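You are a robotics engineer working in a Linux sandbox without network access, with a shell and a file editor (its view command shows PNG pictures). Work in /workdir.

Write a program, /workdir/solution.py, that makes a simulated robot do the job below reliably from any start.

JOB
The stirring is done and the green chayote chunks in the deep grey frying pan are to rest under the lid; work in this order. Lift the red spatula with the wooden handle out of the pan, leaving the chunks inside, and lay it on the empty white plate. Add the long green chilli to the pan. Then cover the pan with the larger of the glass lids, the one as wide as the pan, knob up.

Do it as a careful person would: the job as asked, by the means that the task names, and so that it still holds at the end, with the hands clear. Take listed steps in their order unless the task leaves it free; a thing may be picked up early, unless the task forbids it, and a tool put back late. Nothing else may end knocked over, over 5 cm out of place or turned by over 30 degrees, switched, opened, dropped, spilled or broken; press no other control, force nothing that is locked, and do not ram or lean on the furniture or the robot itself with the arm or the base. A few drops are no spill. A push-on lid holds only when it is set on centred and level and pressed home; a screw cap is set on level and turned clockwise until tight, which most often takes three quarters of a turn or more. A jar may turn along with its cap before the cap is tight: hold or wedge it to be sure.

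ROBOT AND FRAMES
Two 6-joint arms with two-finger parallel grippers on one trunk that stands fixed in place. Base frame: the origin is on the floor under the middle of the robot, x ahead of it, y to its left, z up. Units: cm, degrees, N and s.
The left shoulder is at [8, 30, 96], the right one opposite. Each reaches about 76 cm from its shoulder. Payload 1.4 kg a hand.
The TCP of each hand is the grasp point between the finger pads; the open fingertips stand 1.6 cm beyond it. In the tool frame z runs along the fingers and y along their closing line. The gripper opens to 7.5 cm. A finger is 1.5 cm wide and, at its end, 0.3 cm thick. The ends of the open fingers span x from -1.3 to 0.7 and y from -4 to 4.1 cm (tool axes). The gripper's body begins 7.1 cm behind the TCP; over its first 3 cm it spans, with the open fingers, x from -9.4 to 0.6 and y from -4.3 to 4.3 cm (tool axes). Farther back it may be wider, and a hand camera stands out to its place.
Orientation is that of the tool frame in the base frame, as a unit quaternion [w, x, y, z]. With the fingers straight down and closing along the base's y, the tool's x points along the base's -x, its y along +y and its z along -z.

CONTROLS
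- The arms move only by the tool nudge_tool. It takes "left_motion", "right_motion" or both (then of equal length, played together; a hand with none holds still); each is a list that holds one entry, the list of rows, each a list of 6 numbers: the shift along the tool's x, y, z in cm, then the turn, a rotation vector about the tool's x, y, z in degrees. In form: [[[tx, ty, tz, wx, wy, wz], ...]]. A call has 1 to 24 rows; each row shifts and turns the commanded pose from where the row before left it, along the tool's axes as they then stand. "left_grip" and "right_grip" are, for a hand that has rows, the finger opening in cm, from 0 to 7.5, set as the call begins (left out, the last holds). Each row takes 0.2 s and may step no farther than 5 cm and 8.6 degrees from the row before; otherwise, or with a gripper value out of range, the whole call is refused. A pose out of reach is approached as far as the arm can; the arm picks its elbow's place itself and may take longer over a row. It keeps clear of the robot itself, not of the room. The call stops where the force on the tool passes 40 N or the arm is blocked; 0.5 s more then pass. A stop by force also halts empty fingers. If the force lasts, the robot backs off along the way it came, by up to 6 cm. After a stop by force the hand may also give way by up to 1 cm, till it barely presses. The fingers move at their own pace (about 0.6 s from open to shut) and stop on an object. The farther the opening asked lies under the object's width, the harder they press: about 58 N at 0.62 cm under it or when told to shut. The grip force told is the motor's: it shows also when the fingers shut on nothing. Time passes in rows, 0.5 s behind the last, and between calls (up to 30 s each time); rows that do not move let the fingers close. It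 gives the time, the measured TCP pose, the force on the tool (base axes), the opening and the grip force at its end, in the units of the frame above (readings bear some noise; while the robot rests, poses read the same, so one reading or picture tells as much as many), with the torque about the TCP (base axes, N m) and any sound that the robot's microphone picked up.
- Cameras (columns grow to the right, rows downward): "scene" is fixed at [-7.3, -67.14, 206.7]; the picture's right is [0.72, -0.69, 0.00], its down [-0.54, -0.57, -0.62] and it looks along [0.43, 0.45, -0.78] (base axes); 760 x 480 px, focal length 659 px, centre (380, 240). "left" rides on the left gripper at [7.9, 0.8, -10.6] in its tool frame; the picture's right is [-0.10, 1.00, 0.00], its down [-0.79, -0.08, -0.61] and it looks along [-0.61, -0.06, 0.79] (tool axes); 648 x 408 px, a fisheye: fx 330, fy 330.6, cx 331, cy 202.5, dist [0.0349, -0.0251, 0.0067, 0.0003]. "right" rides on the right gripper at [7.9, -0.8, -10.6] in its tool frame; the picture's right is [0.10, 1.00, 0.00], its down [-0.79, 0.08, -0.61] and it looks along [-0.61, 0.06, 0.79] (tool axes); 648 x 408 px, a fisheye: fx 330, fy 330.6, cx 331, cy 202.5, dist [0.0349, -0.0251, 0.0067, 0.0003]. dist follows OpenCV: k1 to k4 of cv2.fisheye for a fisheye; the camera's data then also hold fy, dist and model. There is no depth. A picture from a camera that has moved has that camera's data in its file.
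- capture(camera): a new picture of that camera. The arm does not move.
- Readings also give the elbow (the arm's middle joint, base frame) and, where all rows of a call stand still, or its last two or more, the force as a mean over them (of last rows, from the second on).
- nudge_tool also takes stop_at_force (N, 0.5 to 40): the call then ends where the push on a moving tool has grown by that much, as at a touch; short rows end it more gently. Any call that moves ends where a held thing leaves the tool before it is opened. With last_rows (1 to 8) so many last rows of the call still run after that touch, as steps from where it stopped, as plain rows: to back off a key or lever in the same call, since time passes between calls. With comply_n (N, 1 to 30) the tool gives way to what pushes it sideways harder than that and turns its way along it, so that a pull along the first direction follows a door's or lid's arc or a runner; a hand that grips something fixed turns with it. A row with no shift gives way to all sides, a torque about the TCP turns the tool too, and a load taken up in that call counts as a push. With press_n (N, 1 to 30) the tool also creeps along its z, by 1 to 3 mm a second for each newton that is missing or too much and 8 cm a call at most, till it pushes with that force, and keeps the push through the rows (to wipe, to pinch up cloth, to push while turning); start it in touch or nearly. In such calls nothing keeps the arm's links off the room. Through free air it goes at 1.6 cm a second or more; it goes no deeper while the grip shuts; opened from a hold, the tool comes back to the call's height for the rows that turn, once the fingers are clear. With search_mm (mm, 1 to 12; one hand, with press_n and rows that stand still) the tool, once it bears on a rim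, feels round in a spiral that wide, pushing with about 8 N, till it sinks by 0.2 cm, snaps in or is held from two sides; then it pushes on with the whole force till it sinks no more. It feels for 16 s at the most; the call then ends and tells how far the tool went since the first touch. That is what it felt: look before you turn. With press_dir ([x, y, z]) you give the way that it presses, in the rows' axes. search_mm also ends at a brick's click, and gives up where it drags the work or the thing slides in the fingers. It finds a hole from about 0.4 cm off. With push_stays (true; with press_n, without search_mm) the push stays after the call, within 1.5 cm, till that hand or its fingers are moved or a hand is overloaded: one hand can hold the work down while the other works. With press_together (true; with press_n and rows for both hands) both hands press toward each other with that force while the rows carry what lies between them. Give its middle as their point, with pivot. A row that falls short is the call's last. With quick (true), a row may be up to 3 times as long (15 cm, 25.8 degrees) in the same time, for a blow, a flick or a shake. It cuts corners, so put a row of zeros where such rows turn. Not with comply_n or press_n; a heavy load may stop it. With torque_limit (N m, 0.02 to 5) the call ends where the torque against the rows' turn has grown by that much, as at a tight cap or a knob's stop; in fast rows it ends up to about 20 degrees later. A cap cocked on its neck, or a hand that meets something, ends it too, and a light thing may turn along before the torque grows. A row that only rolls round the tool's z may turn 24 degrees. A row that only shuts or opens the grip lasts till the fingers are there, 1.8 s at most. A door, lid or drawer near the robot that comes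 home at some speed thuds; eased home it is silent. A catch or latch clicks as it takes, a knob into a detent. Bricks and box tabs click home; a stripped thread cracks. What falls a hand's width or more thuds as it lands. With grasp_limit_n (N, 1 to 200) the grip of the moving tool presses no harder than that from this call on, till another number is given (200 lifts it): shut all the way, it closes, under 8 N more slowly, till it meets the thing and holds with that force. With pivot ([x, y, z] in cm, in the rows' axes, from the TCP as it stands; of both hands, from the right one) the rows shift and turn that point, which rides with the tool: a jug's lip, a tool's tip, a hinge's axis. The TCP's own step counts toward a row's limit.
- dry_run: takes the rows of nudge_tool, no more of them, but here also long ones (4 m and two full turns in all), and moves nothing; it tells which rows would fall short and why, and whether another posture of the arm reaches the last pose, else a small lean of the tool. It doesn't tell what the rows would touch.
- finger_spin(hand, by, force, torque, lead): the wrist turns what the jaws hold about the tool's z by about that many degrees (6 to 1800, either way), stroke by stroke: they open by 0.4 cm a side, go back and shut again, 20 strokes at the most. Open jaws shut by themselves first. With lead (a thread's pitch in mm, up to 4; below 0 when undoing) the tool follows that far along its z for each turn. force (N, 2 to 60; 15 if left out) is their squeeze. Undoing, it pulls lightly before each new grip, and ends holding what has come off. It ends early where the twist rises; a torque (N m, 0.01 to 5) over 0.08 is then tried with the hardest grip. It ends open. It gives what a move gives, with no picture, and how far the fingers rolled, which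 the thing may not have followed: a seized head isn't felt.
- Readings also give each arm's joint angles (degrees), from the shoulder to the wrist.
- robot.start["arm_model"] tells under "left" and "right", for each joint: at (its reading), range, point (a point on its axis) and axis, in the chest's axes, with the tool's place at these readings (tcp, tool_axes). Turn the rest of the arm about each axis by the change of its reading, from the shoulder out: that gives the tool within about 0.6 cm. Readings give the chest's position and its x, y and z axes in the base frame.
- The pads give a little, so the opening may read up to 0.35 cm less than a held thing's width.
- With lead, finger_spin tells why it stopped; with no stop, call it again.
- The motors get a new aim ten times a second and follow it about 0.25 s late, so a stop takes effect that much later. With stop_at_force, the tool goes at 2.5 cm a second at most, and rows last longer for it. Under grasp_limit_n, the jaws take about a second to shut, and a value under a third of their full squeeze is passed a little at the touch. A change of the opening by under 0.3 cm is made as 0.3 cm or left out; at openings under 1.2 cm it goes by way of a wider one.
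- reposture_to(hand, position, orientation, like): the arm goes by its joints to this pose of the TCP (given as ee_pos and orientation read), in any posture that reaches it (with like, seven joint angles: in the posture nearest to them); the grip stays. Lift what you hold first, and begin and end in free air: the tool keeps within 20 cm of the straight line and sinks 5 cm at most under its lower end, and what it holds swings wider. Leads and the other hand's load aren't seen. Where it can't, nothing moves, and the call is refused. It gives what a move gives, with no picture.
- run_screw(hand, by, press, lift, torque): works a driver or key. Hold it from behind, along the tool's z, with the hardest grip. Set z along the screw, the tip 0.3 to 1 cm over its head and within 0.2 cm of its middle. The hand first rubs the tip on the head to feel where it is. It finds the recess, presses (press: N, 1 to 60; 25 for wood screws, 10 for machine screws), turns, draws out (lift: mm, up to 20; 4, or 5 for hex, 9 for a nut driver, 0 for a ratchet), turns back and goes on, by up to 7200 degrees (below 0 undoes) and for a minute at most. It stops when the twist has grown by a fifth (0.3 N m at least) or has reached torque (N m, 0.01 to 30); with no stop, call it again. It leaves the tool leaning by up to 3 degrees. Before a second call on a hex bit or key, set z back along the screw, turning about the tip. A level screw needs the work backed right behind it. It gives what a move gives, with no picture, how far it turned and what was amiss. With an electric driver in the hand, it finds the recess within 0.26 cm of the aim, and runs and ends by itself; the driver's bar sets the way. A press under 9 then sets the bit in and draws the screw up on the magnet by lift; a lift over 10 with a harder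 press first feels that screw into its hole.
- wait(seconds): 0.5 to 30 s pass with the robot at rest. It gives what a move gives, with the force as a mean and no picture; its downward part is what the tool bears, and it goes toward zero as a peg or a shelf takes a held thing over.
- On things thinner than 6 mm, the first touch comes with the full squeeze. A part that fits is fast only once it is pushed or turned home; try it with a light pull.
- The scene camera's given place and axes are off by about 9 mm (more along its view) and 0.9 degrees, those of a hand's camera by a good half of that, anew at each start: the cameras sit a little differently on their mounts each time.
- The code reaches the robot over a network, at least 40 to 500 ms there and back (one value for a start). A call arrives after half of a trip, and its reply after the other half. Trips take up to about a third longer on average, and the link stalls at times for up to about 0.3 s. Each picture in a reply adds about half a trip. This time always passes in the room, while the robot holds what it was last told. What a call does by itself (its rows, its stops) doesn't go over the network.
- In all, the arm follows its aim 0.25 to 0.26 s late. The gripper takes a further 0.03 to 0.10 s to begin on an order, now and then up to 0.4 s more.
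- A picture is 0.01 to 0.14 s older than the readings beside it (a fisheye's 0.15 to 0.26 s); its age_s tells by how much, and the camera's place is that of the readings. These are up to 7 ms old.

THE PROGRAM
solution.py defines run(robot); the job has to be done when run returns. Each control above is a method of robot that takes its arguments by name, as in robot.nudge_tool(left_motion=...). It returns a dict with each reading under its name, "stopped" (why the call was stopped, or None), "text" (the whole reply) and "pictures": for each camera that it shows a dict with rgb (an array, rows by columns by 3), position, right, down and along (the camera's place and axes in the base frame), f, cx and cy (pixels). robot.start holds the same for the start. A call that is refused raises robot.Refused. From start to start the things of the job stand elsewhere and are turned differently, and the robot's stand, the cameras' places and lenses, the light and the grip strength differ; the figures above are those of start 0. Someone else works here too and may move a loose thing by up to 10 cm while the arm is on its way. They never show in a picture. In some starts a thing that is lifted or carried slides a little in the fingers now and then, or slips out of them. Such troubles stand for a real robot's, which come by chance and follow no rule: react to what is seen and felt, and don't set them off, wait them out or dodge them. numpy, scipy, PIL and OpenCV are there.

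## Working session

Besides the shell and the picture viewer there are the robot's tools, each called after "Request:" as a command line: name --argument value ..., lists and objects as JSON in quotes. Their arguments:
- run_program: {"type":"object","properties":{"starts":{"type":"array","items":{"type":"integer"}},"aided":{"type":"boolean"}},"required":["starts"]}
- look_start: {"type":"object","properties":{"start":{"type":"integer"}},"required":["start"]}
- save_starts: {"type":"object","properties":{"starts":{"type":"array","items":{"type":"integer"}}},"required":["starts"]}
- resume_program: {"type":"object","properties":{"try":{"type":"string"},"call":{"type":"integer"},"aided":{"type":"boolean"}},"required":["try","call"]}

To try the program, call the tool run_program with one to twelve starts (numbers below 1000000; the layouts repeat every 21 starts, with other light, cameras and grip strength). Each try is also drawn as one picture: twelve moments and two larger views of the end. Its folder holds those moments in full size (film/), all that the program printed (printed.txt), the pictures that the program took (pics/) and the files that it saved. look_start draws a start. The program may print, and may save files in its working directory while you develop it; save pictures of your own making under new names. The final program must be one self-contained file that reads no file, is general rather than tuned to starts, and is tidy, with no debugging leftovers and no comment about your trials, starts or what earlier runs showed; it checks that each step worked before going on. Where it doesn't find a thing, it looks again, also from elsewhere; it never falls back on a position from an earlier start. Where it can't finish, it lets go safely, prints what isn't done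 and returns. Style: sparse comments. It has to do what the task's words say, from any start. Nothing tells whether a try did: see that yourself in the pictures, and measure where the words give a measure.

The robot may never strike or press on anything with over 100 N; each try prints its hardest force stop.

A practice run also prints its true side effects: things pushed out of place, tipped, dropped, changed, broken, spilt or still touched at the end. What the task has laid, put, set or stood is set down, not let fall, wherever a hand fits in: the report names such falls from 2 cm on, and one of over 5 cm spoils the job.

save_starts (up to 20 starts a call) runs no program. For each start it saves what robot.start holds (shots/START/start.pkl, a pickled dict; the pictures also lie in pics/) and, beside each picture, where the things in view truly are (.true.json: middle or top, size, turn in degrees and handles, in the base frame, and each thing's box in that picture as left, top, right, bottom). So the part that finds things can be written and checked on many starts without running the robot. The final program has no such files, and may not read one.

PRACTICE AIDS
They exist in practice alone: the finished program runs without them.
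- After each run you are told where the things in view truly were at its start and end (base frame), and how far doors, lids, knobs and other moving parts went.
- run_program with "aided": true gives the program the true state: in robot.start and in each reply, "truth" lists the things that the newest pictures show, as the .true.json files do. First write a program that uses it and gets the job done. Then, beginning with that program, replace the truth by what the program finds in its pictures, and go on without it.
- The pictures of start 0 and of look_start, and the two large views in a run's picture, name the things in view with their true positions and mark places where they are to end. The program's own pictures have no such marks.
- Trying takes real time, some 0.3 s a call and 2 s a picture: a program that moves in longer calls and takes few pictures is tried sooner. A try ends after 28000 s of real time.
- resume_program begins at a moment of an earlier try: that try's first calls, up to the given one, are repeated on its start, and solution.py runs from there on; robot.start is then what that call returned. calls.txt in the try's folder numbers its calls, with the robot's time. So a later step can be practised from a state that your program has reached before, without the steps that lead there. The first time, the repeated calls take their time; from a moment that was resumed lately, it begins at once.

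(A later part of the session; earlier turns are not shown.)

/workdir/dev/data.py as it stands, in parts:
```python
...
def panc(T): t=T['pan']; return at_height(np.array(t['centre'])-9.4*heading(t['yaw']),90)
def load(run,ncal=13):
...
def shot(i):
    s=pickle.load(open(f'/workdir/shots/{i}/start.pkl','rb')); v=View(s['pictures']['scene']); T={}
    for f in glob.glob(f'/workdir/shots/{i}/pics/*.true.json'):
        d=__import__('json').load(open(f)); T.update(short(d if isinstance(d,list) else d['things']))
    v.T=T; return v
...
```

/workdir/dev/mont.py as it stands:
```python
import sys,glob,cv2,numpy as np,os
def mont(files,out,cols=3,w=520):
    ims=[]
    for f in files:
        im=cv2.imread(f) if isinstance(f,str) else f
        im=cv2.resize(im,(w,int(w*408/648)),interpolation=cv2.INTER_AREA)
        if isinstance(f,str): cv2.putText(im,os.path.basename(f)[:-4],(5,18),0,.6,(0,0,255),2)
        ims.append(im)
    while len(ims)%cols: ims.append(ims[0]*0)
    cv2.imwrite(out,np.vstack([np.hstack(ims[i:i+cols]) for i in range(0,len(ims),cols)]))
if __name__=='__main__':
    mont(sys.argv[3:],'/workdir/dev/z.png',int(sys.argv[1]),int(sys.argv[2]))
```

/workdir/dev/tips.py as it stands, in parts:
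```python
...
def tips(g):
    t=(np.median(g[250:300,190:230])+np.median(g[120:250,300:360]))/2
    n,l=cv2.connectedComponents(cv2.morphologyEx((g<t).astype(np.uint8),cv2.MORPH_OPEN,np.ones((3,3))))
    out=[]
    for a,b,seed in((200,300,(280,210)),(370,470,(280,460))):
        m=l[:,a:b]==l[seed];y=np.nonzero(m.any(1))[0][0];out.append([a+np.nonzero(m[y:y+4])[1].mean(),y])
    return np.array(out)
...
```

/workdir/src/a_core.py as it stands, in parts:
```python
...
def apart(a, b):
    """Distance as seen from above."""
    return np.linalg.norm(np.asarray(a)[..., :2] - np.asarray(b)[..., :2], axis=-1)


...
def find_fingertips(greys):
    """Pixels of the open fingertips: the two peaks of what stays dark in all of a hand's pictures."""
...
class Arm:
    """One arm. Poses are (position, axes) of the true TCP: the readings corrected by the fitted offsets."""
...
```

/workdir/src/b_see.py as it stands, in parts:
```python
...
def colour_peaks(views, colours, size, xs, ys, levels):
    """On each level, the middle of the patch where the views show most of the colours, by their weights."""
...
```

Request:
save_starts --starts '[1020,1021,1022,1023,1024,1025,1026,1027,1028,1029,1030,1031,1032,1033,1034,1035,1036,1037,1038,1039]'

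```text
shots/1020: start.pkl, pics/000_scene.true.json, pics/000_right.true.json, pics/000_left.true.json
shots/1021: start.pkl, pics/000_scene.true.json, pics/000_right.true.json, pics/000_left.true.json
shots/1022: start.pkl, pics/000_scene.true.json, pics/000_right.true.json, pics/000_left.true.json
shots/1023: start.pkl, pics/000_scene.true.json, pics/000_right.true.json, pics/000_left.true.json
shots/1024: start.pkl, pics/000_scene.true.json, pics/000_right.true.json, pics/000_left.true.json
shots/1025: start.pkl, pics/000_scene.true.json, pics/000_right.true.json, pics/000_left.true.json
shots/1026: start.pkl, pics/000_scene.true.json, pics/000_right.true.json, pics/000_left.true.json
shots/1027: start.pkl, pics/000_scene.true.json, pics/000_right.true.json, pics/000_left.true.json
shots/1028: start.pkl, pics/000_scene.true.json, pics/000_right.true.json, pics/000_left.true.json
shots/1029: start.pkl, pics/000_scene.true.json, pics/000_right.true.json, pics/000_left.true.json
shots/1030: start.pkl, pics/000_scene.true.json, pics/000_right.true.json, pics/000_left.true.json
shots/1031: start.pkl, pics/000_scene.true.json, pics/000_right.true.json, pics/000_left.true.json
shots/1032: start.pkl, pics/000_scene.true.json, pics/000_right.true.json, pics/000_left.true.json
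shots/1033: start.pkl, pics/000_scene.true.json, pics/000_right.true.json, pics/000_left.true.json
shots/1034: start.pkl, pics/000_scene.true.json, pics/000_right.true.json, pics/000_left.true.json
shots/1035: start.pkl, pics/000_scene.true.json, pics/000_right.true.json, pics/000_left.true.json
shots/1036: start.pkl, pics/000_scene.true.json, pics/000_right.true.json, pics/000_left.true.json
shots/1037: start.pkl, pics/000_scene.true.json, pics/000_right.true.json, pics/000_left.true.json
shots/1038: start.pkl, pics/000_scene.true.json, pics/000_right.true.json, pics/000_left.true.json
shots/1039: start.pkl, pics/000_scene.true.json, pics/000_right.true.json, pics/000_left.true.json
```

Request:
save_starts --starts '[1040,1041,1042,1043,1044,1045,1046,1047,1048,1049,1050,1051,1052,1053,1054,1055,1056,1057,1058,1059]'

```text
shots/1040: start.pkl, pics/000_scene.true.json, pics/000_right.true.json, pics/000_left.true.json
shots/1041: start.pkl, pics/000_scene.true.json, pics/000_right.true.json, pics/000_left.true.json
shots/1042: start.pkl, pics/000_scene.true.json, pics/000_right.true.json, pics/000_left.true.json
shots/1043: start.pkl, pics/000_scene.true.json, pics/000_right.true.json, pics/000_left.true.json
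shots/1044: start.pkl, pics/000_scene.true.json, pics/000_right.true.json, pics/000_left.true.json
shots/1045: start.pkl, pics/000_scene.true.json, pics/000_right.true.json, pics/000_left.true.json
shots/1046: start.pkl, pics/000_scene.true.json, pics/000_right.true.json, pics/000_left.true.json
shots/1047: start.pkl, pics/000_scene.true.json, pics/000_right.true.json, pics/000_left.true.json
shots/1048: start.pkl, pics/000_scene.true.json, pics/000_right.true.json, pics/000_left.true.json
shots/1049: start.pkl, pics/000_scene.true.json, pics/000_right.true.json, pics/000_left.true.json
shots/1050: start.pkl, pics/000_scene.true.json, pics/000_right.true.json, pics/000_left.true.json
shots/1051: start.pkl, pics/000_scene.true.json, pics/000_right.true.json, pics/000_left.true.json
shots/1052: start.pkl, pics/000_scene.true.json, pics/000_right.true.json, pics/000_left.true.json
shots/1053: start.pkl, pics/000_scene.true.json, pics/000_right.true.json, pics/000_left.true.json
shots/1054: start.pkl, pics/000_scene.true.json, pics/000_right.true.json, pics/000_left.true.json
shots/1055: start.pkl, pics/000_scene.true.json, pics/000_right.true.json, pics/000_left.true.json
shots/1056: start.pkl, pics/000_scene.true.json, pics/000_right.true.json, pics/000_left.true.json
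shots/1057: start.pkl, pics/000_scene.true.json, pics/000_right.true.json, pics/000_left.true.json
shots/1058: start.pkl, pics/000_scene.true.json, pics/000_right.true.json, pics/000_left.true.json
shots/1059: start.pkl, pics/000_scene.true.json, pics/000_right.true.json, pics/000_left.true.json
```

Request:
save_starts --starts '[1060,1061,1062,1063,1064,1065,1066,1067,1068,1069,1070,1071,1072,1073,1074,1075,1076,1077,1078,1079]'

```text
shots/1060: start.pkl, pics/000_scene.true.json, pics/000_right.true.json, pics/000_left.true.json
shots/1061: start.pkl, pics/000_scene.true.json, pics/000_right.true.json, pics/000_left.true.json
shots/1062: start.pkl, pics/000_scene.true.json, pics/000_right.true.json, pics/000_left.true.json
shots/1063: start.pkl, pics/000_scene.true.json, pics/000_right.true.json, pics/000_left.true.json
shots/1064: start.pkl, pics/000_scene.true.json, pics/000_right.true.json, pics/000_left.true.json
shots/1065: start.pkl, pics/000_scene.true.json, pics/000_right.true.json, pics/000_left.true.json
shots/1066: start.pkl, pics/000_scene.true.json, pics/000_right.true.json, pics/000_left.true.json
shots/1067: start.pkl, pics/000_scene.true.json, pics/000_right.true.json, pics/000_left.true.json
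shots/1068: start.pkl, pics/000_scene.true.json, pics/000_right.true.json, pics/000_left.true.json
shots/1069: start.pkl, pics/000_scene.true.json, pics/000_right.true.json, pics/000_left.true.json
shots/1070: start.pkl, pics/000_scene.true.json, pics/000_right.true.json, pics/000_left.true.json
shots/1071: start.pkl, pics/000_scene.true.json, pics/000_right.true.json, pics/000_left.true.json
shots/1072: start.pkl, pics/000_scene.true.json, pics/000_right.true.json, pics/000_left.true.json
shots/1073: start.pkl, pics/000_scene.true.json, pics/000_right.true.json, pics/000_left.true.json
shots/1074: start.pkl, pics/000_scene.true.json, pics/000_right.true.json, pics/000_left.true.json
shots/1075: start.pkl, pics/000_scene.true.json, pics/000_right.true.json, pics/000_left.true.json
shots/1076: start.pkl, pics/000_scene.true.json, pics/000_right.true.json, pics/000_left.true.json
shots/1077: start.pkl, pics/000_scene.true.json, pics/000_right.true.json, pics/000_left.true.json
shots/1078: start.pkl, pics/000_scene.true.json, pics/000_right.true.json, pics/000_left.true.json
shots/1079: start.pkl, pics/000_scene.true.json, pics/000_right.true.json, pics/000_left.true.json
```

Request:
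save_starts --starts '[1080,1081,1082,1083,1084,1085,1086,1087,1088,1089,1090,1091,1092,1093,1094,1095,1096,1097,1098,1099]'

```text
shots/1080: start.pkl, pics/000_scene.true.json, pics/000_right.true.json, pics/000_left.true.json
shots/1081: start.pkl, pics/000_scene.true.json, pics/000_right.true.json, pics/000_left.true.json
shots/1082: start.pkl, pics/000_scene.true.json, pics/000_right.true.json, pics/000_left.true.json
shots/1083: start.pkl, pics/000_scene.true.json, pics/000_right.true.json, pics/000_left.true.json
shots/1084: start.pkl, pics/000_scene.true.json, pics/000_right.true.json, pics/000_left.true.json
shots/1085: start.pkl, pics/000_scene.true.json, pics/000_right.true.json, pics/000_left.true.json
shots/1086: start.pkl, pics/000_scene.true.json, pics/000_right.true.json, pics/000_left.true.json
shots/1087: start.pkl, pics/000_scene.true.json, pics/000_right.true.json, pics/000_left.true.json
shots/1088: start.pkl, pics/000_scene.true.json, pics/000_right.true.json, pics/000_left.true.json
shots/1089: start.pkl, pics/000_scene.true.json, pics/000_right.true.json, pics/000_left.true.json
shots/1090: start.pkl, pics/000_scene.true.json, pics/000_right.true.json, pics/000_left.true.json
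shots/1091: start.pkl, pics/000_scene.true.json, pics/000_right.true.json, pics/000_left.true.json
shots/1092: start.pkl, pics/000_scene.true.json, pics/000_right.true.json, pics/000_left.true.json
shots/1093: start.pkl, pics/000_scene.true.json, pics/000_right.true.json, pics/000_left.true.json
shots/1094: start.pkl, pics/000_scene.true.json, pics/000_right.true.json, pics/000_left.true.json
shots/1095: start.pkl, pics/000_scene.true.json, pics/000_right.true.json, pics/000_left.true.json
shots/1096: start.pkl, pics/000_scene.true.json, pics/000_right.true.json, pics/000_left.true.json
shots/1097: start.pkl, pics/000_scene.true.json, pics/000_right.true.json, pics/000_left.true.json
shots/1098: start.pkl, pics/000_scene.true.json, pics/000_right.true.json, pics/000_left.true.json
shots/1099: start.pkl, pics/000_scene.true.json, pics/000_right.true.json, pics/000_left.true.json
```

Request:
save_starts --starts '[1100,1101,1102,1103,1104,1105,1106,1107,1108,1109,1110,1111,1112,1113,1114,1115,1116,1117,1118,1119]'

```text
shots/1100: start.pkl, pics/000_scene.true.json, pics/000_right.true.json, pics/000_left.true.json
shots/1101: start.pkl, pics/000_scene.true.json, pics/000_right.true.json, pics/000_left.true.json
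shots/1102: start.pkl, pics/000_scene.true.json, pics/000_right.true.json, pics/000_left.true.json
shots/1103: start.pkl, pics/000_scene.true.json, pics/000_right.true.json, pics/000_left.true.json
shots/1104: start.pkl, pics/000_scene.true.json, pics/000_right.true.json, pics/000_left.true.json
shots/1105: start.pkl, pics/000_scene.true.json, pics/000_right.true.json, pics/000_left.true.json
shots/1106: start.pkl, pics/000_scene.true.json, pics/000_right.true.json, pics/000_left.true.json
shots/1107: start.pkl, pics/000_scene.true.json, pics/000_right.true.json, pics/000_left.true.json
shots/1108: start.pkl, pics/000_scene.true.json, pics/000_right.true.json, pics/000_left.true.json
shots/1109: start.pkl, pics/000_scene.true.json, pics/000_right.true.json, pics/000_left.true.json
shots/1110: start.pkl, pics/000_scene.true.json, pics/000_right.true.json, pics/000_left.true.json
shots/1111: start.pkl, pics/000_scene.true.json, pics/000_right.true.json, pics/000_left.true.json
shots/1112: start.pkl, pics/000_scene.true.json, pics/000_right.true.json, pics/000_left.true.json
shots/1113: start.pkl, pics/000_scene.true.json, pics/000_right.true.json, pics/000_left.true.json
shots/1114: start.pkl, pics/000_scene.true.json, pics/000_right.true.json, pics/000_left.true.json
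shots/1115: start.pkl, pics/000_scene.true.json, pics/000_right.true.json, pics/000_left.true.json
shots/1116: start.pkl, pics/000_scene.true.json, pics/000_right.true.json, pics/000_left.true.json
shots/1117: start.pkl, pics/000_scene.true.json, pics/000_right.true.json, pics/000_left.true.json
shots/1118: start.pkl, pics/000_scene.true.json, pics/000_right.true.json, pics/000_left.true.json
shots/1119: start.pkl, pics/000_scene.true.json, pics/000_right.true.json, pics/000_left.true.json
```

Request:
save_starts --starts '[1120,1121,1122,1123,1124,1125,1126,1127,1128,1129,1130,1131,1132,1133,1134,1135,1136,1137,1138,1139]'

```text
shots/1120: start.pkl, pics/000_scene.true.json, pics/000_right.true.json, pics/000_left.true.json
shots/1121: start.pkl, pics/000_scene.true.json, pics/000_right.true.json, pics/000_left.true.json
shots/1122: start.pkl, pics/000_scene.true.json, pics/000_right.true.json, pics/000_left.true.json
shots/1123: start.pkl, pics/000_scene.true.json, pics/000_right.true.json, pics/000_left.true.json
shots/1124: start.pkl, pics/000_scene.true.json, pics/000_right.true.json, pics/000_left.true.json
shots/1125: start.pkl, pics/000_scene.true.json, pics/000_right.true.json, pics/000_left.true.json
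shots/1126: start.pkl, pics/000_scene.true.json, pics/000_right.true.json, pics/000_left.true.json
shots/1127: start.pkl, pics/000_scene.true.json, pics/000_right.true.json, pics/000_left.true.json
shots/1128: start.pkl, pics/000_scene.true.json, pics/000_right.true.json, pics/000_left.true.json
shots/1129: start.pkl, pics/000_scene.true.json, pics/000_right.true.json, pics/000_left.true.json
shots/1130: start.pkl, pics/000_scene.true.json, pics/000_right.true.json, pics/000_left.true.json
shots/1131: start.pkl, pics/000_scene.true.json, pics/000_right.true.json, pics/000_left.true.json
shots/1132: start.pkl, pics/000_scene.true.json, pics/000_right.true.json, pics/000_left.true.json
shots/1133: start.pkl, pics/000_scene.true.json, pics/000_right.true.json, pics/000_left.true.json
shots/1134: start.pkl, pics/000_scene.true.json, pics/000_right.true.json, pics/000_left.true.json
shots/1135: start.pkl, pics/000_scene.true.json, pics/000_right.true.json, pics/000_left.true.json
shots/1136: start.pkl, pics/000_scene.true.json, pics/000_right.true.json, pics/000_left.true.json
shots/1137: start.pkl, pics/000_scene.true.json, pics/000_right.true.json, pics/000_left.true.json
shots/1138: start.pkl, pics/000_scene.true.json, pics/000_right.true.json, pics/000_left.true.json
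shots/1139: start.pkl, pics/000_scene.true.json, pics/000_right.true.json, pics/000_left.true.json
```

Request:
save_starts --starts '[1140,1141,1142,1143,1144,1145,1146,1147,1148,1149,1150,1151,1152,1153,1154,1155,1156,1157,1158,1159]'

```text
shots/1140: start.pkl, pics/000_scene.true.json, pics/000_right.true.json, pics/000_left.true.json
shots/1141: start.pkl, pics/000_scene.true.json, pics/000_right.true.json, pics/000_left.true.json
shots/1142: start.pkl, pics/000_scene.true.json, pics/000_right.true.json, pics/000_left.true.json
shots/1143: start.pkl, pics/000_scene.true.json, pics/000_right.true.json, pics/000_left.true.json
shots/1144: start.pkl, pics/000_scene.true.json, pics/000_right.true.json, pics/000_left.true.json
shots/1145: start.pkl, pics/000_scene.true.json, pics/000_right.true.json, pics/000_left.true.json
shots/1146: start.pkl, pics/000_scene.true.json, pics/000_right.true.json, pics/000_left.true.json
shots/1147: start.pkl, pics/000_scene.true.json, pics/000_right.true.json, pics/000_left.true.json
shots/1148: start.pkl, pics/000_scene.true.json, pics/000_right.true.json, pics/000_left.true.json
shots/1149: start.pkl, pics/000_scene.true.json, pics/000_right.true.json, pics/000_left.true.json
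shots/1150: start.pkl, pics/000_scene.true.json, pics/000_right.true.json, pics/000_left.true.json
shots/1151: start.pkl, pics/000_scene.true.json, pics/000_right.true.json, pics/000_left.true.json
shots/1152: start.pkl, pics/000_scene.true.json, pics/000_right.true.json, pics/000_left.true.json
shots/1153: start.pkl, pics/000_scene.true.json, pics/000_right.true.json, pics/000_left.true.json
shots/1154: start.pkl, pics/000_scene.true.json, pics/000_right.true.json, pics/000_left.true.json
shots/1155: start.pkl, pics/000_scene.true.json, pics/000_right.true.json, pics/000_left.true.json
shots/1156: start.pkl, pics/000_scene.true.json, pics/000_right.true.json, pics/000_left.true.json
shots/1157: start.pkl, pics/000_scene.true.json, pics/000_right.true.json, pics/000_left.true.json
shots/1158: start.pkl, pics/000_scene.true.json, pics/000_right.true.json, pics/000_left.true.json
shots/1159: start.pkl, pics/000_scene.true.json, pics/000_right.true.json, pics/000_left.true.json
```

```bash
cd /workdir && cat > dev/x1.py <<'E'
import sys; sys.path.insert(0,'/workdir/dev')
from data import *
F={}; food=[]
for i in range(1000,1160):
    s=pickle.load(open(f'/workdir/shots/{i}/start.pkl','rb'))
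    for c in('left','right'):
        rgb=np.asarray(s['pictures'][c]['rgb']).astype(np.float32); g=rgb.mean(2); b=cv2.GaussianBlur(g,(0,0),1.2)
        px=rgb[::3,::3].reshape(-1,3); gr=px[(px.min(1)>90)&(px.max(1)<248)&(px.min(1)>.7*px.max(1))]; m=np.median(gr/gr.mean(1,keepdims=True),0)
        gm=lambda x:np.quantile(np.hypot(*np.gradient(x))[30:-30,60:-60],.995)
        f={'top':np.quantile(g,.97),'clip':(rgb.min(2)>252).mean(),'rb':m[0]/m[2],'g':m[1],'noise':np.median(np.abs(g-b)),'sharp':gm(g)/gm(b)}
        a=Arm(types.SimpleNamespace(start=s),c)
        try: tips=find_fingertips([a.first_view.grey])
        except Exception as e: tips=None
        if tips is not None and 140<tips[1,0]-tips[0,0]<240: f['spread']=tips[1,0]-tips[0,0]
        for k,v in f.items(): F.setdefault((c,k),[]).append((round(float(v),2),i))
    v=shot(i); p=colour_peaks([v],{"food":1,"red":1,"wood":-.5},7,np.arange(25.,85),np.arange(-60.,60),[94])[0]
    food.append((round(float(apart(p,panc(v.T))),1),i))
for k,L in F.items(): L.sort(); print(k,len(L),L[:3],L[len(L)//2][0],L[-3:])
print('food',sorted(food)[-6:])
E
python dev/x1.py
```

```text
('left', 'top') 160 [(163.33, 1039), (188.67, 1129), (193.33, 1110)] 236.33 [(255.0, 1109), (255.0, 1113), (255.0, 1132)]
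('left', 'clip') 160 [(0.0, 1000), (0.0, 1002), (0.0, 1003)] 0.0 [(0.09, 1102), (0.09, 1132), (0.14, 1097)]
('left', 'rb') 160 [(0.97, 1088), (0.98, 1097), (0.99, 1154)] 1.13 [(1.29, 1035), (1.29, 1060), (1.37, 1111)]
('left', 'g') 160 [(0.96, 1111), (0.98, 1060), (0.99, 1013)] 1.01 [(1.02, 1155), (1.03, 1085), (1.03, 1088)]
('left', 'noise') 160 [(0.45, 1141), (0.46, 1060), (0.46, 1090)] 0.92 [(1.5, 1091), (1.52, 1147), (1.53, 1081)]
('left', 'sharp') 160 [(1.32, 1003), (1.32, 1006), (1.35, 1014)] 1.55 [(1.87, 1056), (1.88, 1002), (1.94, 1098)]
('left', 'spread') 160 [(164.04, 1076), (164.11, 1099), (164.65, 1131)] 177.33 [(196.11, 1084), (200.37, 1064), (203.71, 1116)]
('right', 'top') 160 [(205.33, 1112), (207.67, 1100), (209.0, 1101)] 239.67 [(255.0, 1135), (255.0, 1137), (255.0, 1145)]
('right', 'clip') 160 [(0.0, 1000), (0.0, 1001), (0.0, 1002)] 0.0 [(0.09, 1087), (0.09, 1145), (0.23, 1109)]
('right', 'rb') 160 [(0.94, 1053), (0.96, 1089), (0.99, 1103)] 1.12 [(1.31, 1144), (1.33, 1147), (1.35, 1006)]
('right', 'g') 160 [(0.98, 1012), (0.98, 1147), (0.99, 1000)] 1.01 [(1.03, 1142), (1.03, 1159), (1.04, 1103)]
('right', 'noise') 160 [(0.41, 1109), (0.43, 1144), (0.44, 1032)] 0.78 [(1.53, 1050), (1.54, 1020), (1.56, 1025)]
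('right', 'sharp') 160 [(1.29, 1040), (1.31, 1125), (1.31, 1145)] 1.55 [(1.8, 1081), (1.82, 1062), (1.82, 1104)]
('right', 'spread') 160 [(164.37, 1143), (164.53, 1100), (164.6, 1078)] 177.88 [(194.3, 1032), (194.76, 1105), (195.56, 1108)]
food [(5.0, 1142), (5.0, 1150), (5.1, 1151), (5.1, 1157), (5.4, 1106), (6.3, 1145)]
```

Request:
run_program --starts '[441358,1039,1097,1111,1116,1109,1006,1147,1025,1145]' --aided true

```text
start 441358: the program ran to its end; ended at 345 s after 191 calls; force stops 0; side effects: none; picture: runs/031_start441358/film.png
truly, at the start (base frame, cm): red silicone spatula middle [47.9, 5.3, 97.0], turned -90.0 degrees; side plate middle [46.8, -42.3, 91.0], turned -72.0 degrees; chilli middle [45.0, -17.0, 91.1], turned 0.0 degrees; deep frying pan middle [55.7, 7.4, 95.1], turned 35.0 degrees; glass pan lid middle [49.0, 35.0, 93.7], turned -90.0 degrees; chayote chunk middle [43.0, 11.4, 92.1], turned 172.0 degrees; chayote chunk middle [41.9, 9.1, 92.3], turned 171.0 degrees; chayote chunk middle [47.1, 12.9, 92.0], turned 171.0 degrees; chayote chunk middle [40.5, 6.8, 91.9], turned 171.0 degrees; chayote chunk middle [45.2, 10.1, 92.4], turned 171.0 degrees; chayote chunk middle [39.1, 4.9, 92.1], turned 172.0 degrees; chayote chunk middle [37.7, 4.2, 92.0], turned 171.0 degrees; chayote chunk middle [43.8, 6.1, 92.2], turned 171.0 degrees; chayote chunk middle [41.8, 4.7, 91.8], turned 171.0 degrees; chayote chunk middle [49.3, 11.9, 91.9], turned 172.0 degrees; chayote chunk middle [37.3, 1.4, 92.0], turned 174.0 degrees
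truly, at the end (base frame, cm): red silicone spatula middle [49.1, -43.9, 92.6], turned 150.0 degrees; side plate middle [46.8, -42.3, 91.0], turned -72.0 degrees; chilli middle [43.7, -1.4, 94.1], turned 32.0 degrees; deep frying pan middle [55.8, 7.3, 95.1], turned 35.0 degrees; glass pan lid middle [47.9, 2.0, 101.6], turned -131.0 degrees; chayote chunk middle [43.0, 11.4, 92.0], turned 172.0 degrees; chayote chunk middle [42.0, 9.1, 92.2], turned 171.0 degrees; chayote chunk middle [47.2, 12.8, 91.9], turned 171.0 degrees; chayote chunk middle [45.2, 10.1, 92.3], turned 171.0 degrees; chayote chunk middle [40.6, 6.8, 91.9], turned 171.0 degrees; chayote chunk middle [39.1, 4.9, 92.1], turned 172.0 degrees; chayote chunk middle [37.7, 4.2, 91.9], turned 171.0 degrees; chayote chunk middle [41.9, -6.6, 92.1], turned 172.0 degrees; chayote chunk middle [49.4, 11.9, 91.9], turned 172.0 degrees; chayote chunk middle [45.0, 7.1, 91.5], turned 171.0 degrees; chayote chunk middle [43.8, 6.1, 92.2], turned 171.0 degrees
truly, parts that move: middle burner knob turns from 0 (shut) to 170 (open) degrees: 0 at the start, 0 to 0 on the way, 0 at the end; left burner knob turns from 0 (shut) to 170 (open) degrees: 0 at the start, 0 to 0 on the way, 0 at the end; right burner knob turns from 0 (shut) to 170 (open) degrees: 0 at the start, 0 to 0 on the way, 0 at the end; kitchen scale tare button slides from 0 (shut) to 2 (open) mm: -0 at the start, -0 to -0 on the way, -0 at the end
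The spatula is on the plate, the chilli is in the pan and the lid is on.

start 1039: the program ran to its end; ended at 377 s after 184 calls; force stops 0; side effects: none; picture: runs/031_start1039/film.png
truly, at the start (base frame, cm): red silicone spatula middle [52.9, 5.3, 97.0], turned -90.0 degrees; side plate middle [57.3, -36.6, 91.0], turned -170.0 degrees; chilli middle [50.0, -17.0, 91.1], turned 0.0 degrees; deep frying pan middle [60.7, 7.4, 95.1], turned 35.0 degrees; glass pan lid middle [54.0, 35.0, 93.7], turned -90.0 degrees; chayote chunk middle [48.0, 11.4, 92.1], turned 172.0 degrees; chayote chunk middle [46.9, 9.1, 92.3], turned 171.0 degrees; chayote chunk middle [52.1, 12.9, 92.0], turned 171.0 degrees; chayote chunk middle [45.5, 6.8, 91.9], turned 171.0 degrees; chayote chunk middle [50.2, 10.1, 92.4], turned 171.0 degrees; chayote chunk middle [42.7, 4.2, 92.0], turned 171.0 degrees; chayote chunk middle [44.1, 4.9, 92.1], turned 172.0 degrees; chayote chunk middle [46.9, -6.6, 92.1], turned 172.0 degrees; chayote chunk middle [50.0, 7.2, 91.5], turned 171.0 degrees; chayote chunk middle [48.8, 6.1, 92.2], turned 171.0 degrees; chayote chunk middle [45.5, -3.9, 91.7], turned 171.0 degrees
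truly, at the end (base frame, cm): red silicone spatula middle [59.7, -38.2, 92.6], turned 152.0 degrees; side plate middle [57.3, -36.6, 91.0], turned -169.0 degrees; chilli middle [48.4, 0.5, 93.6], turned 20.0 degrees; deep frying pan middle [60.8, 7.3, 95.1], turned 35.0 degrees; glass pan lid middle [53.5, 1.5, 101.7], turned -127.0 degrees; chayote chunk middle [48.1, 11.4, 92.0], turned 172.0 degrees; chayote chunk middle [47.0, 9.1, 92.2], turned 171.0 degrees; chayote chunk middle [52.2, 12.8, 91.9], turned 171.0 degrees; chayote chunk middle [45.6, 6.8, 91.9], turned 171.0 degrees; chayote chunk middle [42.7, 4.2, 91.9], turned 170.0 degrees; chayote chunk middle [50.2, 10.1, 92.3], turned 171.0 degrees; chayote chunk middle [44.1, 4.9, 92.1], turned 172.0 degrees; chayote chunk middle [46.9, -6.6, 92.1], turned 172.0 degrees; chayote chunk middle [42.3, 1.5, 92.0], turned 174.0 degrees; chayote chunk middle [48.9, 6.1, 92.2], turned 171.0 degrees; chayote chunk middle [50.1, 7.1, 91.5], turned 171.0 degrees
truly, parts that move: middle burner knob turns from 0 (shut) to 170 (open) degrees: 0 at the start, 0 to 0 on the way, 0 at the end; left burner knob turns from 0 (shut) to 170 (open) degrees: 0 at the start, 0 to 0 on the way, 0 at the end; kitchen scale tare button slides from 0 (shut) to 2 (open) mm: -0 at the start, -0 to -0 on the way, -0 at the end
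The spatula is on the plate, the chilli is in the pan and the lid is on.

start 1097: the program ran to its end; ended at 444 s after 221 calls; force stops 0; side effects: none; picture: runs/031_start1097/film.png
truly, at the start (base frame, cm): red silicone spatula middle [57.9, 5.3, 97.0], turned -90.0 degrees; side plate middle [59.0, -36.7, 91.0], turned 0.0 degrees; chilli middle [55.0, -17.0, 91.1], turned 0.0 degrees; deep frying pan middle [65.7, 7.4, 95.1], turned 35.0 degrees; glass pan lid middle [59.0, 35.0, 93.7], turned -90.0 degrees; chayote chunk middle [53.0, 11.4, 92.1], turned 172.0 degrees; chayote chunk middle [57.1, 12.9, 92.0], turned 171.0 degrees; chayote chunk middle [51.9, 9.1, 92.3], turned 171.0 degrees; chayote chunk middle [55.2, 10.1, 92.4], turned 171.0 degrees; chayote chunk middle [50.5, 6.8, 91.9], turned 171.0 degrees; chayote chunk middle [51.9, -6.6, 92.1], turned 172.0 degrees; chayote chunk middle [49.1, 4.9, 92.1], turned 172.0 degrees; chayote chunk middle [59.3, 11.9, 91.9], turned 172.0 degrees; chayote chunk middle [47.7, 4.2, 92.0], turned 171.0 degrees; chayote chunk middle [53.8, 6.1, 92.2], turned 171.0 degrees; chayote chunk middle [51.8, 4.7, 91.8], turned 171.0 degrees
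truly, at the end (base frame, cm): red silicone spatula middle [60.0, -34.1, 92.6], turned -107.0 degrees; side plate middle [59.0, -36.7, 91.0], turned 0.0 degrees; chilli middle [53.0, -1.0, 94.0], turned -6.0 degrees; deep frying pan middle [65.7, 7.2, 95.1], turned 34.0 degrees; glass pan lid middle [57.9, 1.9, 101.2], turned -127.0 degrees; chayote chunk middle [53.2, 11.2, 91.9], turned 172.0 degrees; chayote chunk middle [52.2, 9.0, 92.2], turned 172.0 degrees; chayote chunk middle [50.8, 6.7, 91.8], turned 171.0 degrees; chayote chunk middle [47.8, 4.1, 91.8], turned 171.0 degrees; chayote chunk middle [49.3, 5.0, 92.1], turned 175.0 degrees; chayote chunk middle [57.5, 12.6, 91.8], turned 170.0 degrees; chayote chunk middle [51.9, -6.6, 92.0], turned 172.0 degrees; chayote chunk middle [55.4, 9.9, 92.3], turned 170.0 degrees
truly, parts that move: middle burner knob turns from 0 (shut) to 170 (open) degrees: 0 at the start, 0 to 0 on the way, 0 at the end; left burner knob turns from 0 (shut) to 170 (open) degrees: 0 at the start, 0 to 0 on the way, 0 at the end; kitchen scale tare button slides from 0 (shut) to 2 (open) mm: -0 at the start, -0 to -0 on the way, -0 at the end
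Trying again: stopped in row 7 (right hand): the held thing left the tool; the commanded pose is now the measured one
The spatula is on the plate, the chilli is in the pan and the lid is on.

start 1111: the program ran to its end; ended at 401 s after 220 calls; force stops 0; side effects: none; picture: runs/031_start1111/film.png
truly, at the start (base frame, cm): red silicone spatula middle [52.9, 10.3, 97.0], turned -90.0 degrees; side plate middle [57.5, -32.0, 91.0], turned -79.0 degrees; chilli middle [50.0, -12.0, 91.1], turned 0.0 degrees; deep frying pan middle [60.7, 12.4, 95.1], turned 35.0 degrees; glass pan lid middle [54.0, 40.0, 93.7], turned -90.0 degrees; chayote chunk middle [48.0, 16.4, 92.1], turned 172.0 degrees; chayote chunk middle [46.9, 14.1, 92.3], turned 171.0 degrees; chayote chunk middle [45.5, 11.8, 91.9], turned 171.0 degrees; chayote chunk middle [42.7, 9.2, 92.0], turned 171.0 degrees; chayote chunk middle [44.1, 9.9, 92.1], turned 172.0 degrees; chayote chunk middle [52.1, 17.9, 92.0], turned 171.0 degrees; chayote chunk middle [50.2, 15.1, 92.4], turned 171.0 degrees; chayote chunk middle [46.8, 9.7, 91.8], turned 171.0 degrees; chayote chunk middle [42.3, 6.4, 92.0], turned 174.0 degrees; chayote chunk middle [48.8, 11.1, 92.2], turned 171.0 degrees; chayote chunk middle [45.7, 7.8, 92.1], turned 174.0 degrees
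truly, at the end (base frame, cm): red silicone spatula middle [60.0, -31.8, 92.6], turned -176.0 degrees; side plate middle [57.5, -32.0, 91.0], turned -79.0 degrees; chilli middle [48.7, 3.9, 94.1], turned -5.0 degrees; deep frying pan middle [60.8, 12.3, 95.1], turned 35.0 degrees; glass pan lid middle [53.0, 6.9, 101.2], turned -128.0 degrees; chayote chunk middle [48.1, 16.4, 92.0], turned 172.0 degrees; chayote chunk middle [47.0, 14.1, 92.2], turned 171.0 degrees; chayote chunk middle [45.6, 11.8, 91.9], turned 171.0 degrees; chayote chunk middle [42.7, 9.2, 91.9], turned 171.0 degrees; chayote chunk middle [44.1, 9.9, 92.1], turned 172.0 degrees; chayote chunk middle [52.2, 17.8, 91.9], turned 171.0 degrees; chayote chunk middle [50.2, 15.1, 92.3], turned 171.0 degrees; chayote chunk middle [42.3, 6.4, 92.0], turned 174.0 degrees; chayote chunk middle [46.9, 9.6, 91.8], turned 171.0 degrees; chayote chunk middle [48.8, 11.1, 92.2], turned 171.0 degrees; chayote chunk middle [45.8, 7.8, 92.1], turned 174.0 degrees
truly, parts that move: middle burner knob turns from 0 (shut) to 170 (open) degrees: 0 at the start, 0 to 0 on the way, 0 at the end; left burner knob turns from 0 (shut) to 170 (open) degrees: 0 at the start, 0 to 0 on the way, 0 at the end; right burner knob turns from 0 (shut) to 170 (open) degrees: 0 at the start, 0 to 0 on the way, 0 at the end; kitchen scale tare button slides from 0 (shut) to 2 (open) mm: -0 at the start, -0 to -0 on the way, -0 at the end
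Trying again: stopped in row 6 (left hand): the held thing left the tool; the commanded pose is now the measured one
The spatula is on the plate, the chilli is in the pan and the lid is on.

start 1116: the program ran to its end; ended at 339 s after 186 calls; force stops 0; side effects: none; picture: runs/031_start1116/film.png
truly, at the start (base frame, cm): red silicone spatula middle [57.9, 0.3, 97.0], turned -90.0 degrees; side plate middle [57.1, -40.2, 91.0], turned 37.0 degrees; chilli middle [55.0, -22.0, 91.1], turned 0.0 degrees; deep frying pan middle [65.7, 2.4, 95.1], turned 35.0 degrees; glass pan lid middle [59.0, 30.0, 93.7], turned -90.0 degrees; chayote chunk middle [51.9, -11.6, 92.1], turned 172.0 degrees; chayote chunk middle [48.2, -7.8, 92.4], turned 173.0 degrees; chayote chunk middle [54.0, -8.9, 91.7], turned 173.0 degrees; chayote chunk middle [56.8, -9.7, 91.8], turned 172.0 degrees; chayote chunk middle [53.3, -7.0, 91.7], turned 171.0 degrees; chayote chunk middle [50.8, -4.8, 91.7], turned 172.0 degrees; chayote chunk middle [53.0, 6.4, 92.1], turned 172.0 degrees; chayote chunk middle [47.3, -3.6, 92.0], turned 174.0 degrees; chayote chunk middle [57.1, 7.9, 92.0], turned 171.0 degrees; chayote chunk middle [62.1, -12.5, 92.4], turned 173.0 degrees; chayote chunk middle [51.9, 4.1, 92.3], turned 171.0 degrees
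truly, at the end (base frame, cm): red silicone spatula middle [58.2, -37.7, 92.6], turned -117.0 degrees; side plate middle [57.1, -40.2, 91.0], turned 37.0 degrees; chilli middle [53.7, -6.2, 94.4], turned 54.0 degrees; deep frying pan middle [65.8, 2.3, 95.1], turned 35.0 degrees; glass pan lid middle [58.0, -3.1, 101.2], turned -122.0 degrees; chayote chunk middle [51.9, -11.6, 92.1], turned 172.0 degrees; chayote chunk middle [48.2, -7.8, 92.4], turned 173.0 degrees; chayote chunk middle [50.5, -8.9, 91.7], turned 171.0 degrees
truly, parts that move: middle burner knob turns from 0 (shut) to 170 (open) degrees: 0 at the start, 0 to 0 on the way, 0 at the end; left burner knob turns from 0 (shut) to 170 (open) degrees: 0 at the start, 0 to 0 on the way, 0 at the end; kitchen scale tare button slides from 0 (shut) to 2 (open) mm: -0 at the start, -0 to -0 on the way, -0 at the end
The spatula is on the plate, the chilli is in the pan and the lid is on.

start 1109: the program ran to its end; ended at 378 s after 204 calls; force stops 0; side effects: none; picture: runs/031_start1109/film.png
truly, at the start (base frame, cm): red silicone spatula middle [47.9, 5.3, 97.0], turned -90.0 degrees; side plate middle [49.5, -42.8, 91.0], turned 41.0 degrees; chilli middle [45.0, -17.0, 91.1], turned 0.0 degrees; deep frying pan middle [55.7, 7.4, 95.1], turned 35.0 degrees; glass pan lid middle [49.0, 35.0, 93.7], turned -90.0 degrees; chayote chunk middle [43.0, 11.4, 92.1], turned 172.0 degrees; chayote chunk middle [41.9, 9.1, 92.3], turned 171.0 degrees; chayote chunk middle [40.5, 6.8, 91.9], turned 171.0 degrees; chayote chunk middle [47.1, 12.9, 92.0], turned 171.0 degrees; chayote chunk middle [45.2, 10.1, 92.4], turned 171.0 degrees; chayote chunk middle [37.7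, 4.2, 92.0], turned 171.0 degrees; chayote chunk middle [39.1, 4.9, 92.1], turned 172.0 degrees; chayote chunk middle [43.8, 6.1, 92.2], turned 171.0 degrees; chayote chunk middle [41.8, 4.7, 91.8], turned 171.0 degrees; chayote chunk middle [49.3, 11.9, 91.9], turned 172.0 degrees; chayote chunk middle [37.3, 1.4, 92.0], turned 174.0 degrees
truly, at the end (base frame, cm): red silicone spatula middle [51.6, -44.2, 92.6], turned 152.0 degrees; side plate middle [49.5, -42.8, 91.0], turned 41.0 degrees; chilli middle [43.9, -1.3, 94.1], turned 33.0 degrees; deep frying pan middle [55.8, 7.3, 95.1], turned 35.0 degrees; glass pan lid middle [47.9, 1.9, 101.2], turned -135.0 degrees; chayote chunk middle [43.0, 11.4, 92.0], turned 172.0 degrees; chayote chunk middle [42.0, 9.1, 92.2], turned 171.0 degrees; chayote chunk middle [47.2, 12.8, 91.9], turned 171.0 degrees; chayote chunk middle [41.9, -6.6, 92.1], turned 172.0 degrees; chayote chunk middle [40.6, 6.8, 91.9], turned 171.0 degrees; chayote chunk middle [45.2, 10.1, 92.3], turned 171.0 degrees; chayote chunk middle [39.1, 4.9, 92.1], turned 172.0 degrees; chayote chunk middle [37.7, 4.2, 91.9], turned 171.0 degrees; chayote chunk middle [46.7, -7.8, 92.2], turned 171.0 degrees; chayote chunk middle [40.5, -3.9, 91.7], turned 171.0 degrees; chayote chunk middle [38.2, -2.8, 92.4], turned 173.0 degrees
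truly, parts that move: middle burner knob turns from 0 (shut) to 170 (open) degrees: 0 at the start, 0 to 0 on the way, 0 at the end; left burner knob turns from 0 (shut) to 170 (open) degrees: 0 at the start, 0 to 0 on the way, 0 at the end; right burner knob turns from 0 (shut) to 170 (open) degrees: 0 at the start, 0 to 0 on the way, 0 at the end; kitchen scale tare button slides from 0 (shut) to 2 (open) mm: -0 at the start, -0 to -0 on the way, -0 at the end
The spatula is on the plate, the chilli is in the pan and the lid is on.

start 1006: the program ran to its end; ended at 378 s after 204 calls; force stops 0; side effects: none; picture: runs/031_start1006/film.png
truly, at the start (base frame, cm): red silicone spatula middle [52.9, 10.3, 97.0], turned -90.0 degrees; side plate middle [57.5, -32.0, 91.0], turned -79.0 degrees; chilli middle [50.0, -12.0, 91.1], turned 0.0 degrees; deep frying pan middle [60.7, 12.4, 95.1], turned 35.0 degrees; glass pan lid middle [54.0, 40.0, 93.7], turned -90.0 degrees; chayote chunk middle [48.0, 16.4, 92.1], turned 172.0 degrees; chayote chunk middle [46.9, 14.1, 92.3], turned 171.0 degrees; chayote chunk middle [45.5, 11.8, 91.9], turned 171.0 degrees; chayote chunk middle [42.7, 9.2, 92.0], turned 171.0 degrees; chayote chunk middle [44.1, 9.9, 92.1], turned 172.0 degrees; chayote chunk middle [52.1, 17.9, 92.0], turned 171.0 degrees; chayote chunk middle [50.2, 15.1, 92.4], turned 171.0 degrees; chayote chunk middle [46.8, 9.7, 91.8], turned 171.0 degrees; chayote chunk middle [42.3, 6.4, 92.0], turned 174.0 degrees; chayote chunk middle [48.8, 11.1, 92.2], turned 171.0 degrees; chayote chunk middle [45.7, 7.8, 92.1], turned 174.0 degrees
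truly, at the end (base frame, cm): red silicone spatula middle [60.5, -32.6, 92.6], turned 173.0 degrees; side plate middle [57.5, -32.0, 91.0], turned -79.0 degrees; chilli middle [49.2, 4.1, 94.3], turned -3.0 degrees; deep frying pan middle [60.8, 12.3, 95.1], turned 35.0 degrees; glass pan lid middle [52.9, 6.9, 101.2], turned -137.0 degrees; chayote chunk middle [48.1, 16.4, 92.0], turned 172.0 degrees; chayote chunk middle [47.0, 14.1, 92.2], turned 171.0 degrees; chayote chunk middle [45.6, 11.8, 91.9], turned 171.0 degrees; chayote chunk middle [42.7, 9.2, 91.9], turned 171.0 degrees; chayote chunk middle [44.1, 9.9, 92.1], turned 172.0 degrees; chayote chunk middle [52.2, 17.8, 91.9], turned 171.0 degrees; chayote chunk middle [50.2, 15.1, 92.3], turned 171.0 degrees; chayote chunk middle [42.3, 6.4, 92.0], turned 174.0 degrees; chayote chunk middle [46.9, 9.6, 91.8], turned 171.0 degrees; chayote chunk middle [48.8, 11.1, 92.2], turned 171.0 degrees; chayote chunk middle [45.8, 7.8, 92.1], turned 174.0 degrees
truly, parts that move: middle burner knob turns from 0 (shut) to 170 (open) degrees: 0 at the start, 0 to 0 on the way, 0 at the end; left burner knob turns from 0 (shut) to 170 (open) degrees: 0 at the start, 0 to 0 on the way, 0 at the end; right burner knob turns from 0 (shut) to 170 (open) degrees: 0 at the start, 0 to 0 on the way, 0 at the end; kitchen scale tare button slides from 0 (shut) to 2 (open) mm: -0 at the start, -0 to -0 on the way, -0 at the end
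The spatula is on the plate, the chilli is in the pan and the lid is on.

start 1147: the program ran to its end; ended at 386 s after 187 calls; force stops 0; side effects: none; picture: runs/031_start1147/film.png
truly, at the start (base frame, cm): red silicone spatula middle [47.9, 5.3, 97.0], turned -90.0 degrees; side plate middle [48.6, -37.9, 91.0], turned 58.0 degrees; chilli middle [45.0, -17.0, 91.1], turned 0.0 degrees; deep frying pan middle [55.7, 7.4, 95.1], turned 35.0 degrees; glass pan lid middle [49.0, 35.0, 93.7], turned -90.0 degrees; chayote chunk middle [43.0, 11.4, 92.1], turned 172.0 degrees; chayote chunk middle [41.9, 9.1, 92.3], turned 171.0 degrees; chayote chunk middle [40.5, 6.8, 91.9], turned 171.0 degrees; chayote chunk middle [47.1, 12.9, 92.0], turned 171.0 degrees; chayote chunk middle [45.2, 10.1, 92.4], turned 171.0 degrees; chayote chunk middle [39.1, 4.9, 92.1], turned 172.0 degrees; chayote chunk middle [43.8, 6.1, 92.2], turned 171.0 degrees; chayote chunk middle [41.8, 4.7, 91.8], turned 171.0 degrees; chayote chunk middle [37.3, 1.4, 92.0], turned 174.0 degrees; chayote chunk middle [40.7, 2.8, 92.1], turned 174.0 degrees; chayote chunk middle [47.5, 7.9, 92.6], turned 171.0 degrees
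truly, at the end (base frame, cm): red silicone spatula middle [51.1, -39.9, 92.6], turned 141.0 degrees; side plate middle [48.6, -37.9, 91.0], turned 57.0 degrees; chilli middle [43.7, -1.3, 94.0], turned 30.0 degrees; deep frying pan middle [55.8, 7.3, 95.1], turned 35.0 degrees; glass pan lid middle [47.6, 1.6, 101.6], turned -132.0 degrees; chayote chunk middle [43.1, 11.4, 92.0], turned 172.0 degrees; chayote chunk middle [42.0, 9.1, 92.2], turned 171.0 degrees; chayote chunk middle [47.2, 12.8, 91.9], turned 171.0 degrees; chayote chunk middle [40.6, 6.8, 91.9], turned 171.0 degrees; chayote chunk middle [45.2, 10.1, 92.3], turned 171.0 degrees; chayote chunk middle [41.9, -6.6, 92.1], turned 172.0 degrees; chayote chunk middle [39.1, 4.9, 92.1], turned 172.0 degrees; chayote chunk middle [37.7, 4.2, 91.9], turned 170.0 degrees; chayote chunk middle [49.4, 11.9, 91.9], turned 172.0 degrees; chayote chunk middle [43.8, 6.1, 92.2], turned 171.0 degrees; chayote chunk middle [46.7, -7.8, 92.2], turned 170.0 degrees
truly, parts that move: middle burner knob turns from 0 (shut) to 170 (open) degrees: 0 at the start, 0 to 0 on the way, 0 at the end; left burner knob turns from 0 (shut) to 170 (open) degrees: 0 at the start, 0 to 0 on the way, 0 at the end; right burner knob turns from 0 (shut) to 170 (open) degrees: 0 at the start, 0 to 0 on the way, 0 at the end; kitchen scale tare button slides from 0 (shut) to 2 (open) mm: -0 at the start, -0 to -0 on the way, -0 at the end
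The spatula is on the plate, the chilli is in the pan and the lid is on.

start 1025: the program ran to its end; ended at 409 s after 185 calls; force stops 0; side effects: none; picture: runs/031_start1025/film.png
truly, at the start (base frame, cm): red silicone spatula middle [47.9, 5.3, 97.0], turned -90.0 degrees; side plate middle [49.5, -42.8, 91.0], turned 41.0 degrees; chilli middle [45.0, -17.0, 91.1], turned 0.0 degrees; deep frying pan middle [55.7, 7.4, 95.1], turned 35.0 degrees; glass pan lid middle [49.0, 35.0, 93.7], turned -90.0 degrees; chayote chunk middle [43.0, 11.4, 92.1], turned 172.0 degrees; chayote chunk middle [41.9, 9.1, 92.3], turned 171.0 degrees; chayote chunk middle [40.5, 6.8, 91.9], turned 171.0 degrees; chayote chunk middle [45.2, 10.1, 92.4], turned 171.0 degrees; chayote chunk middle [37.7, 4.2, 92.0], turned 171.0 degrees; chayote chunk middle [39.1, 4.9, 92.1], turned 172.0 degrees; chayote chunk middle [43.8, 6.1, 92.2], turned 171.0 degrees; chayote chunk middle [41.8, 4.7, 91.8], turned 171.0 degrees; chayote chunk middle [49.3, 11.9, 91.9], turned 172.0 degrees; chayote chunk middle [37.3, 1.4, 92.0], turned 174.0 degrees; chayote chunk middle [40.7, 2.8, 92.1], turned 174.0 degrees
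truly, at the end (base frame, cm): red silicone spatula middle [52.2, -43.6, 92.6], turned 170.0 degrees; side plate middle [49.5, -42.8, 91.0], turned 41.0 degrees; chilli middle [43.8, -1.5, 94.1], turned 36.0 degrees; deep frying pan middle [55.8, 7.3, 95.1], turned 35.0 degrees; glass pan lid middle [47.9, 1.8, 101.6], turned -131.0 degrees; chayote chunk middle [43.1, 11.4, 92.0], turned 172.0 degrees; chayote chunk middle [42.0, 9.1, 92.2], turned 171.0 degrees; chayote chunk middle [47.2, 12.8, 91.9], turned 171.0 degrees; chayote chunk middle [41.9, -6.6, 92.1], turned 172.0 degrees; chayote chunk middle [40.6, 6.8, 91.9], turned 171.0 degrees; chayote chunk middle [45.2, 10.1, 92.3], turned 171.0 degrees; chayote chunk middle [39.1, 4.9, 92.1], turned 172.0 degrees; chayote chunk middle [37.7, 4.2, 91.9], turned 170.0 degrees; chayote chunk middle [46.6, -7.8, 92.2], turned 170.0 degrees; chayote chunk middle [40.5, -3.9, 91.7], turned 171.0 degrees; chayote chunk middle [38.2, -2.8, 92.4], turned 173.0 degrees
truly, parts that move: middle burner knob turns from 0 (shut) to 170 (open) degrees: 0 at the start, 0 to 0 on the way, 0 at the end; left burner knob turns from 0 (shut) to 170 (open) degrees: 0 at the start, 0 to 0 on the way, 0 at the end; right burner knob turns from 0 (shut) to 170 (open) degrees: 0 at the start, 0 to 0 on the way, 0 at the end; kitchen scale tare button slides from 0 (shut) to 2 (open) mm: -0 at the start, -0 to -0 on the way, -0 at the end
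The spatula is on the plate, the chilli is in the pan and the lid is on.

start 1145: the program ran to its end; ended at 341 s after 184 calls; force stops 0; side effects: none; picture: runs/031_start1145/film.png
truly, at the start (base frame, cm): red silicone spatula middle [57.9, 5.3, 97.0], turned -90.0 degrees; side plate middle [62.2, -39.7, 91.0], turned -103.0 degrees; chilli middle [55.0, -17.0, 91.1], turned 0.0 degrees; deep frying pan middle [65.7, 7.4, 95.1], turned 35.0 degrees; glass pan lid middle [59.0, 35.0, 93.7], turned -90.0 degrees; chayote chunk middle [53.0, 11.4, 92.1], turned 172.0 degrees; chayote chunk middle [57.1, 12.9, 92.0], turned 171.0 degrees; chayote chunk middle [51.9, 9.1, 92.3], turned 171.0 degrees; chayote chunk middle [55.2, 10.1, 92.4], turned 171.0 degrees; chayote chunk middle [50.5, 6.8, 91.9], turned 171.0 degrees; chayote chunk middle [49.1, 4.9, 92.1], turned 172.0 degrees; chayote chunk middle [47.7, 4.2, 92.0], turned 171.0 degrees; chayote chunk middle [51.9, -6.6, 92.1], turned 172.0 degrees; chayote chunk middle [53.8, 6.1, 92.2], turned 171.0 degrees; chayote chunk middle [51.8, 4.7, 91.8], turned 171.0 degrees; chayote chunk middle [61.4, 12.1, 91.9], turned 170.0 degrees
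truly, at the end (base frame, cm): red silicone spatula middle [64.7, -39.6, 92.6], turned -177.0 degrees; side plate middle [62.2, -39.7, 91.0], turned -103.0 degrees; chilli middle [53.8, -0.8, 94.2], turned -1.0 degrees; deep frying pan middle [65.8, 7.3, 95.1], turned 35.0 degrees; glass pan lid middle [58.1, 2.1, 101.6], turned -124.0 degrees; chayote chunk middle [53.1, 11.4, 92.0], turned 172.0 degrees; chayote chunk middle [52.0, 9.1, 92.2], turned 171.0 degrees; chayote chunk middle [50.6, 6.8, 91.9], turned 171.0 degrees; chayote chunk middle [47.7, 4.2, 91.9], turned 170.0 degrees; chayote chunk middle [51.9, -6.6, 92.1], turned 172.0 degrees; chayote chunk middle [49.1, 4.9, 92.1], turned 172.0 degrees; chayote chunk middle [57.2, 12.8, 91.9], turned 171.0 degrees; chayote chunk middle [48.2, -2.8, 92.4], turned 173.0 degrees
truly, parts that move: middle burner knob turns from 0 (shut) to 170 (open) degrees: 0 at the start, 0 to 0 on the way, 0 at the end; left burner knob turns from 0 (shut) to 170 (open) degrees: 0 at the start, 0 to 0 on the way, 0 at the end; right burner knob turns from 0 (shut) to 170 (open) degrees: 0 at the start, 0 to 0 on the way, 0 at the end; kitchen scale tare button slides from 0 (shut) to 2 (open) mm: -0 at the start, -0 to -0 on the way, -0 at the end
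The spatula is on the plate, the chilli is in the pan and the lid is on.
```

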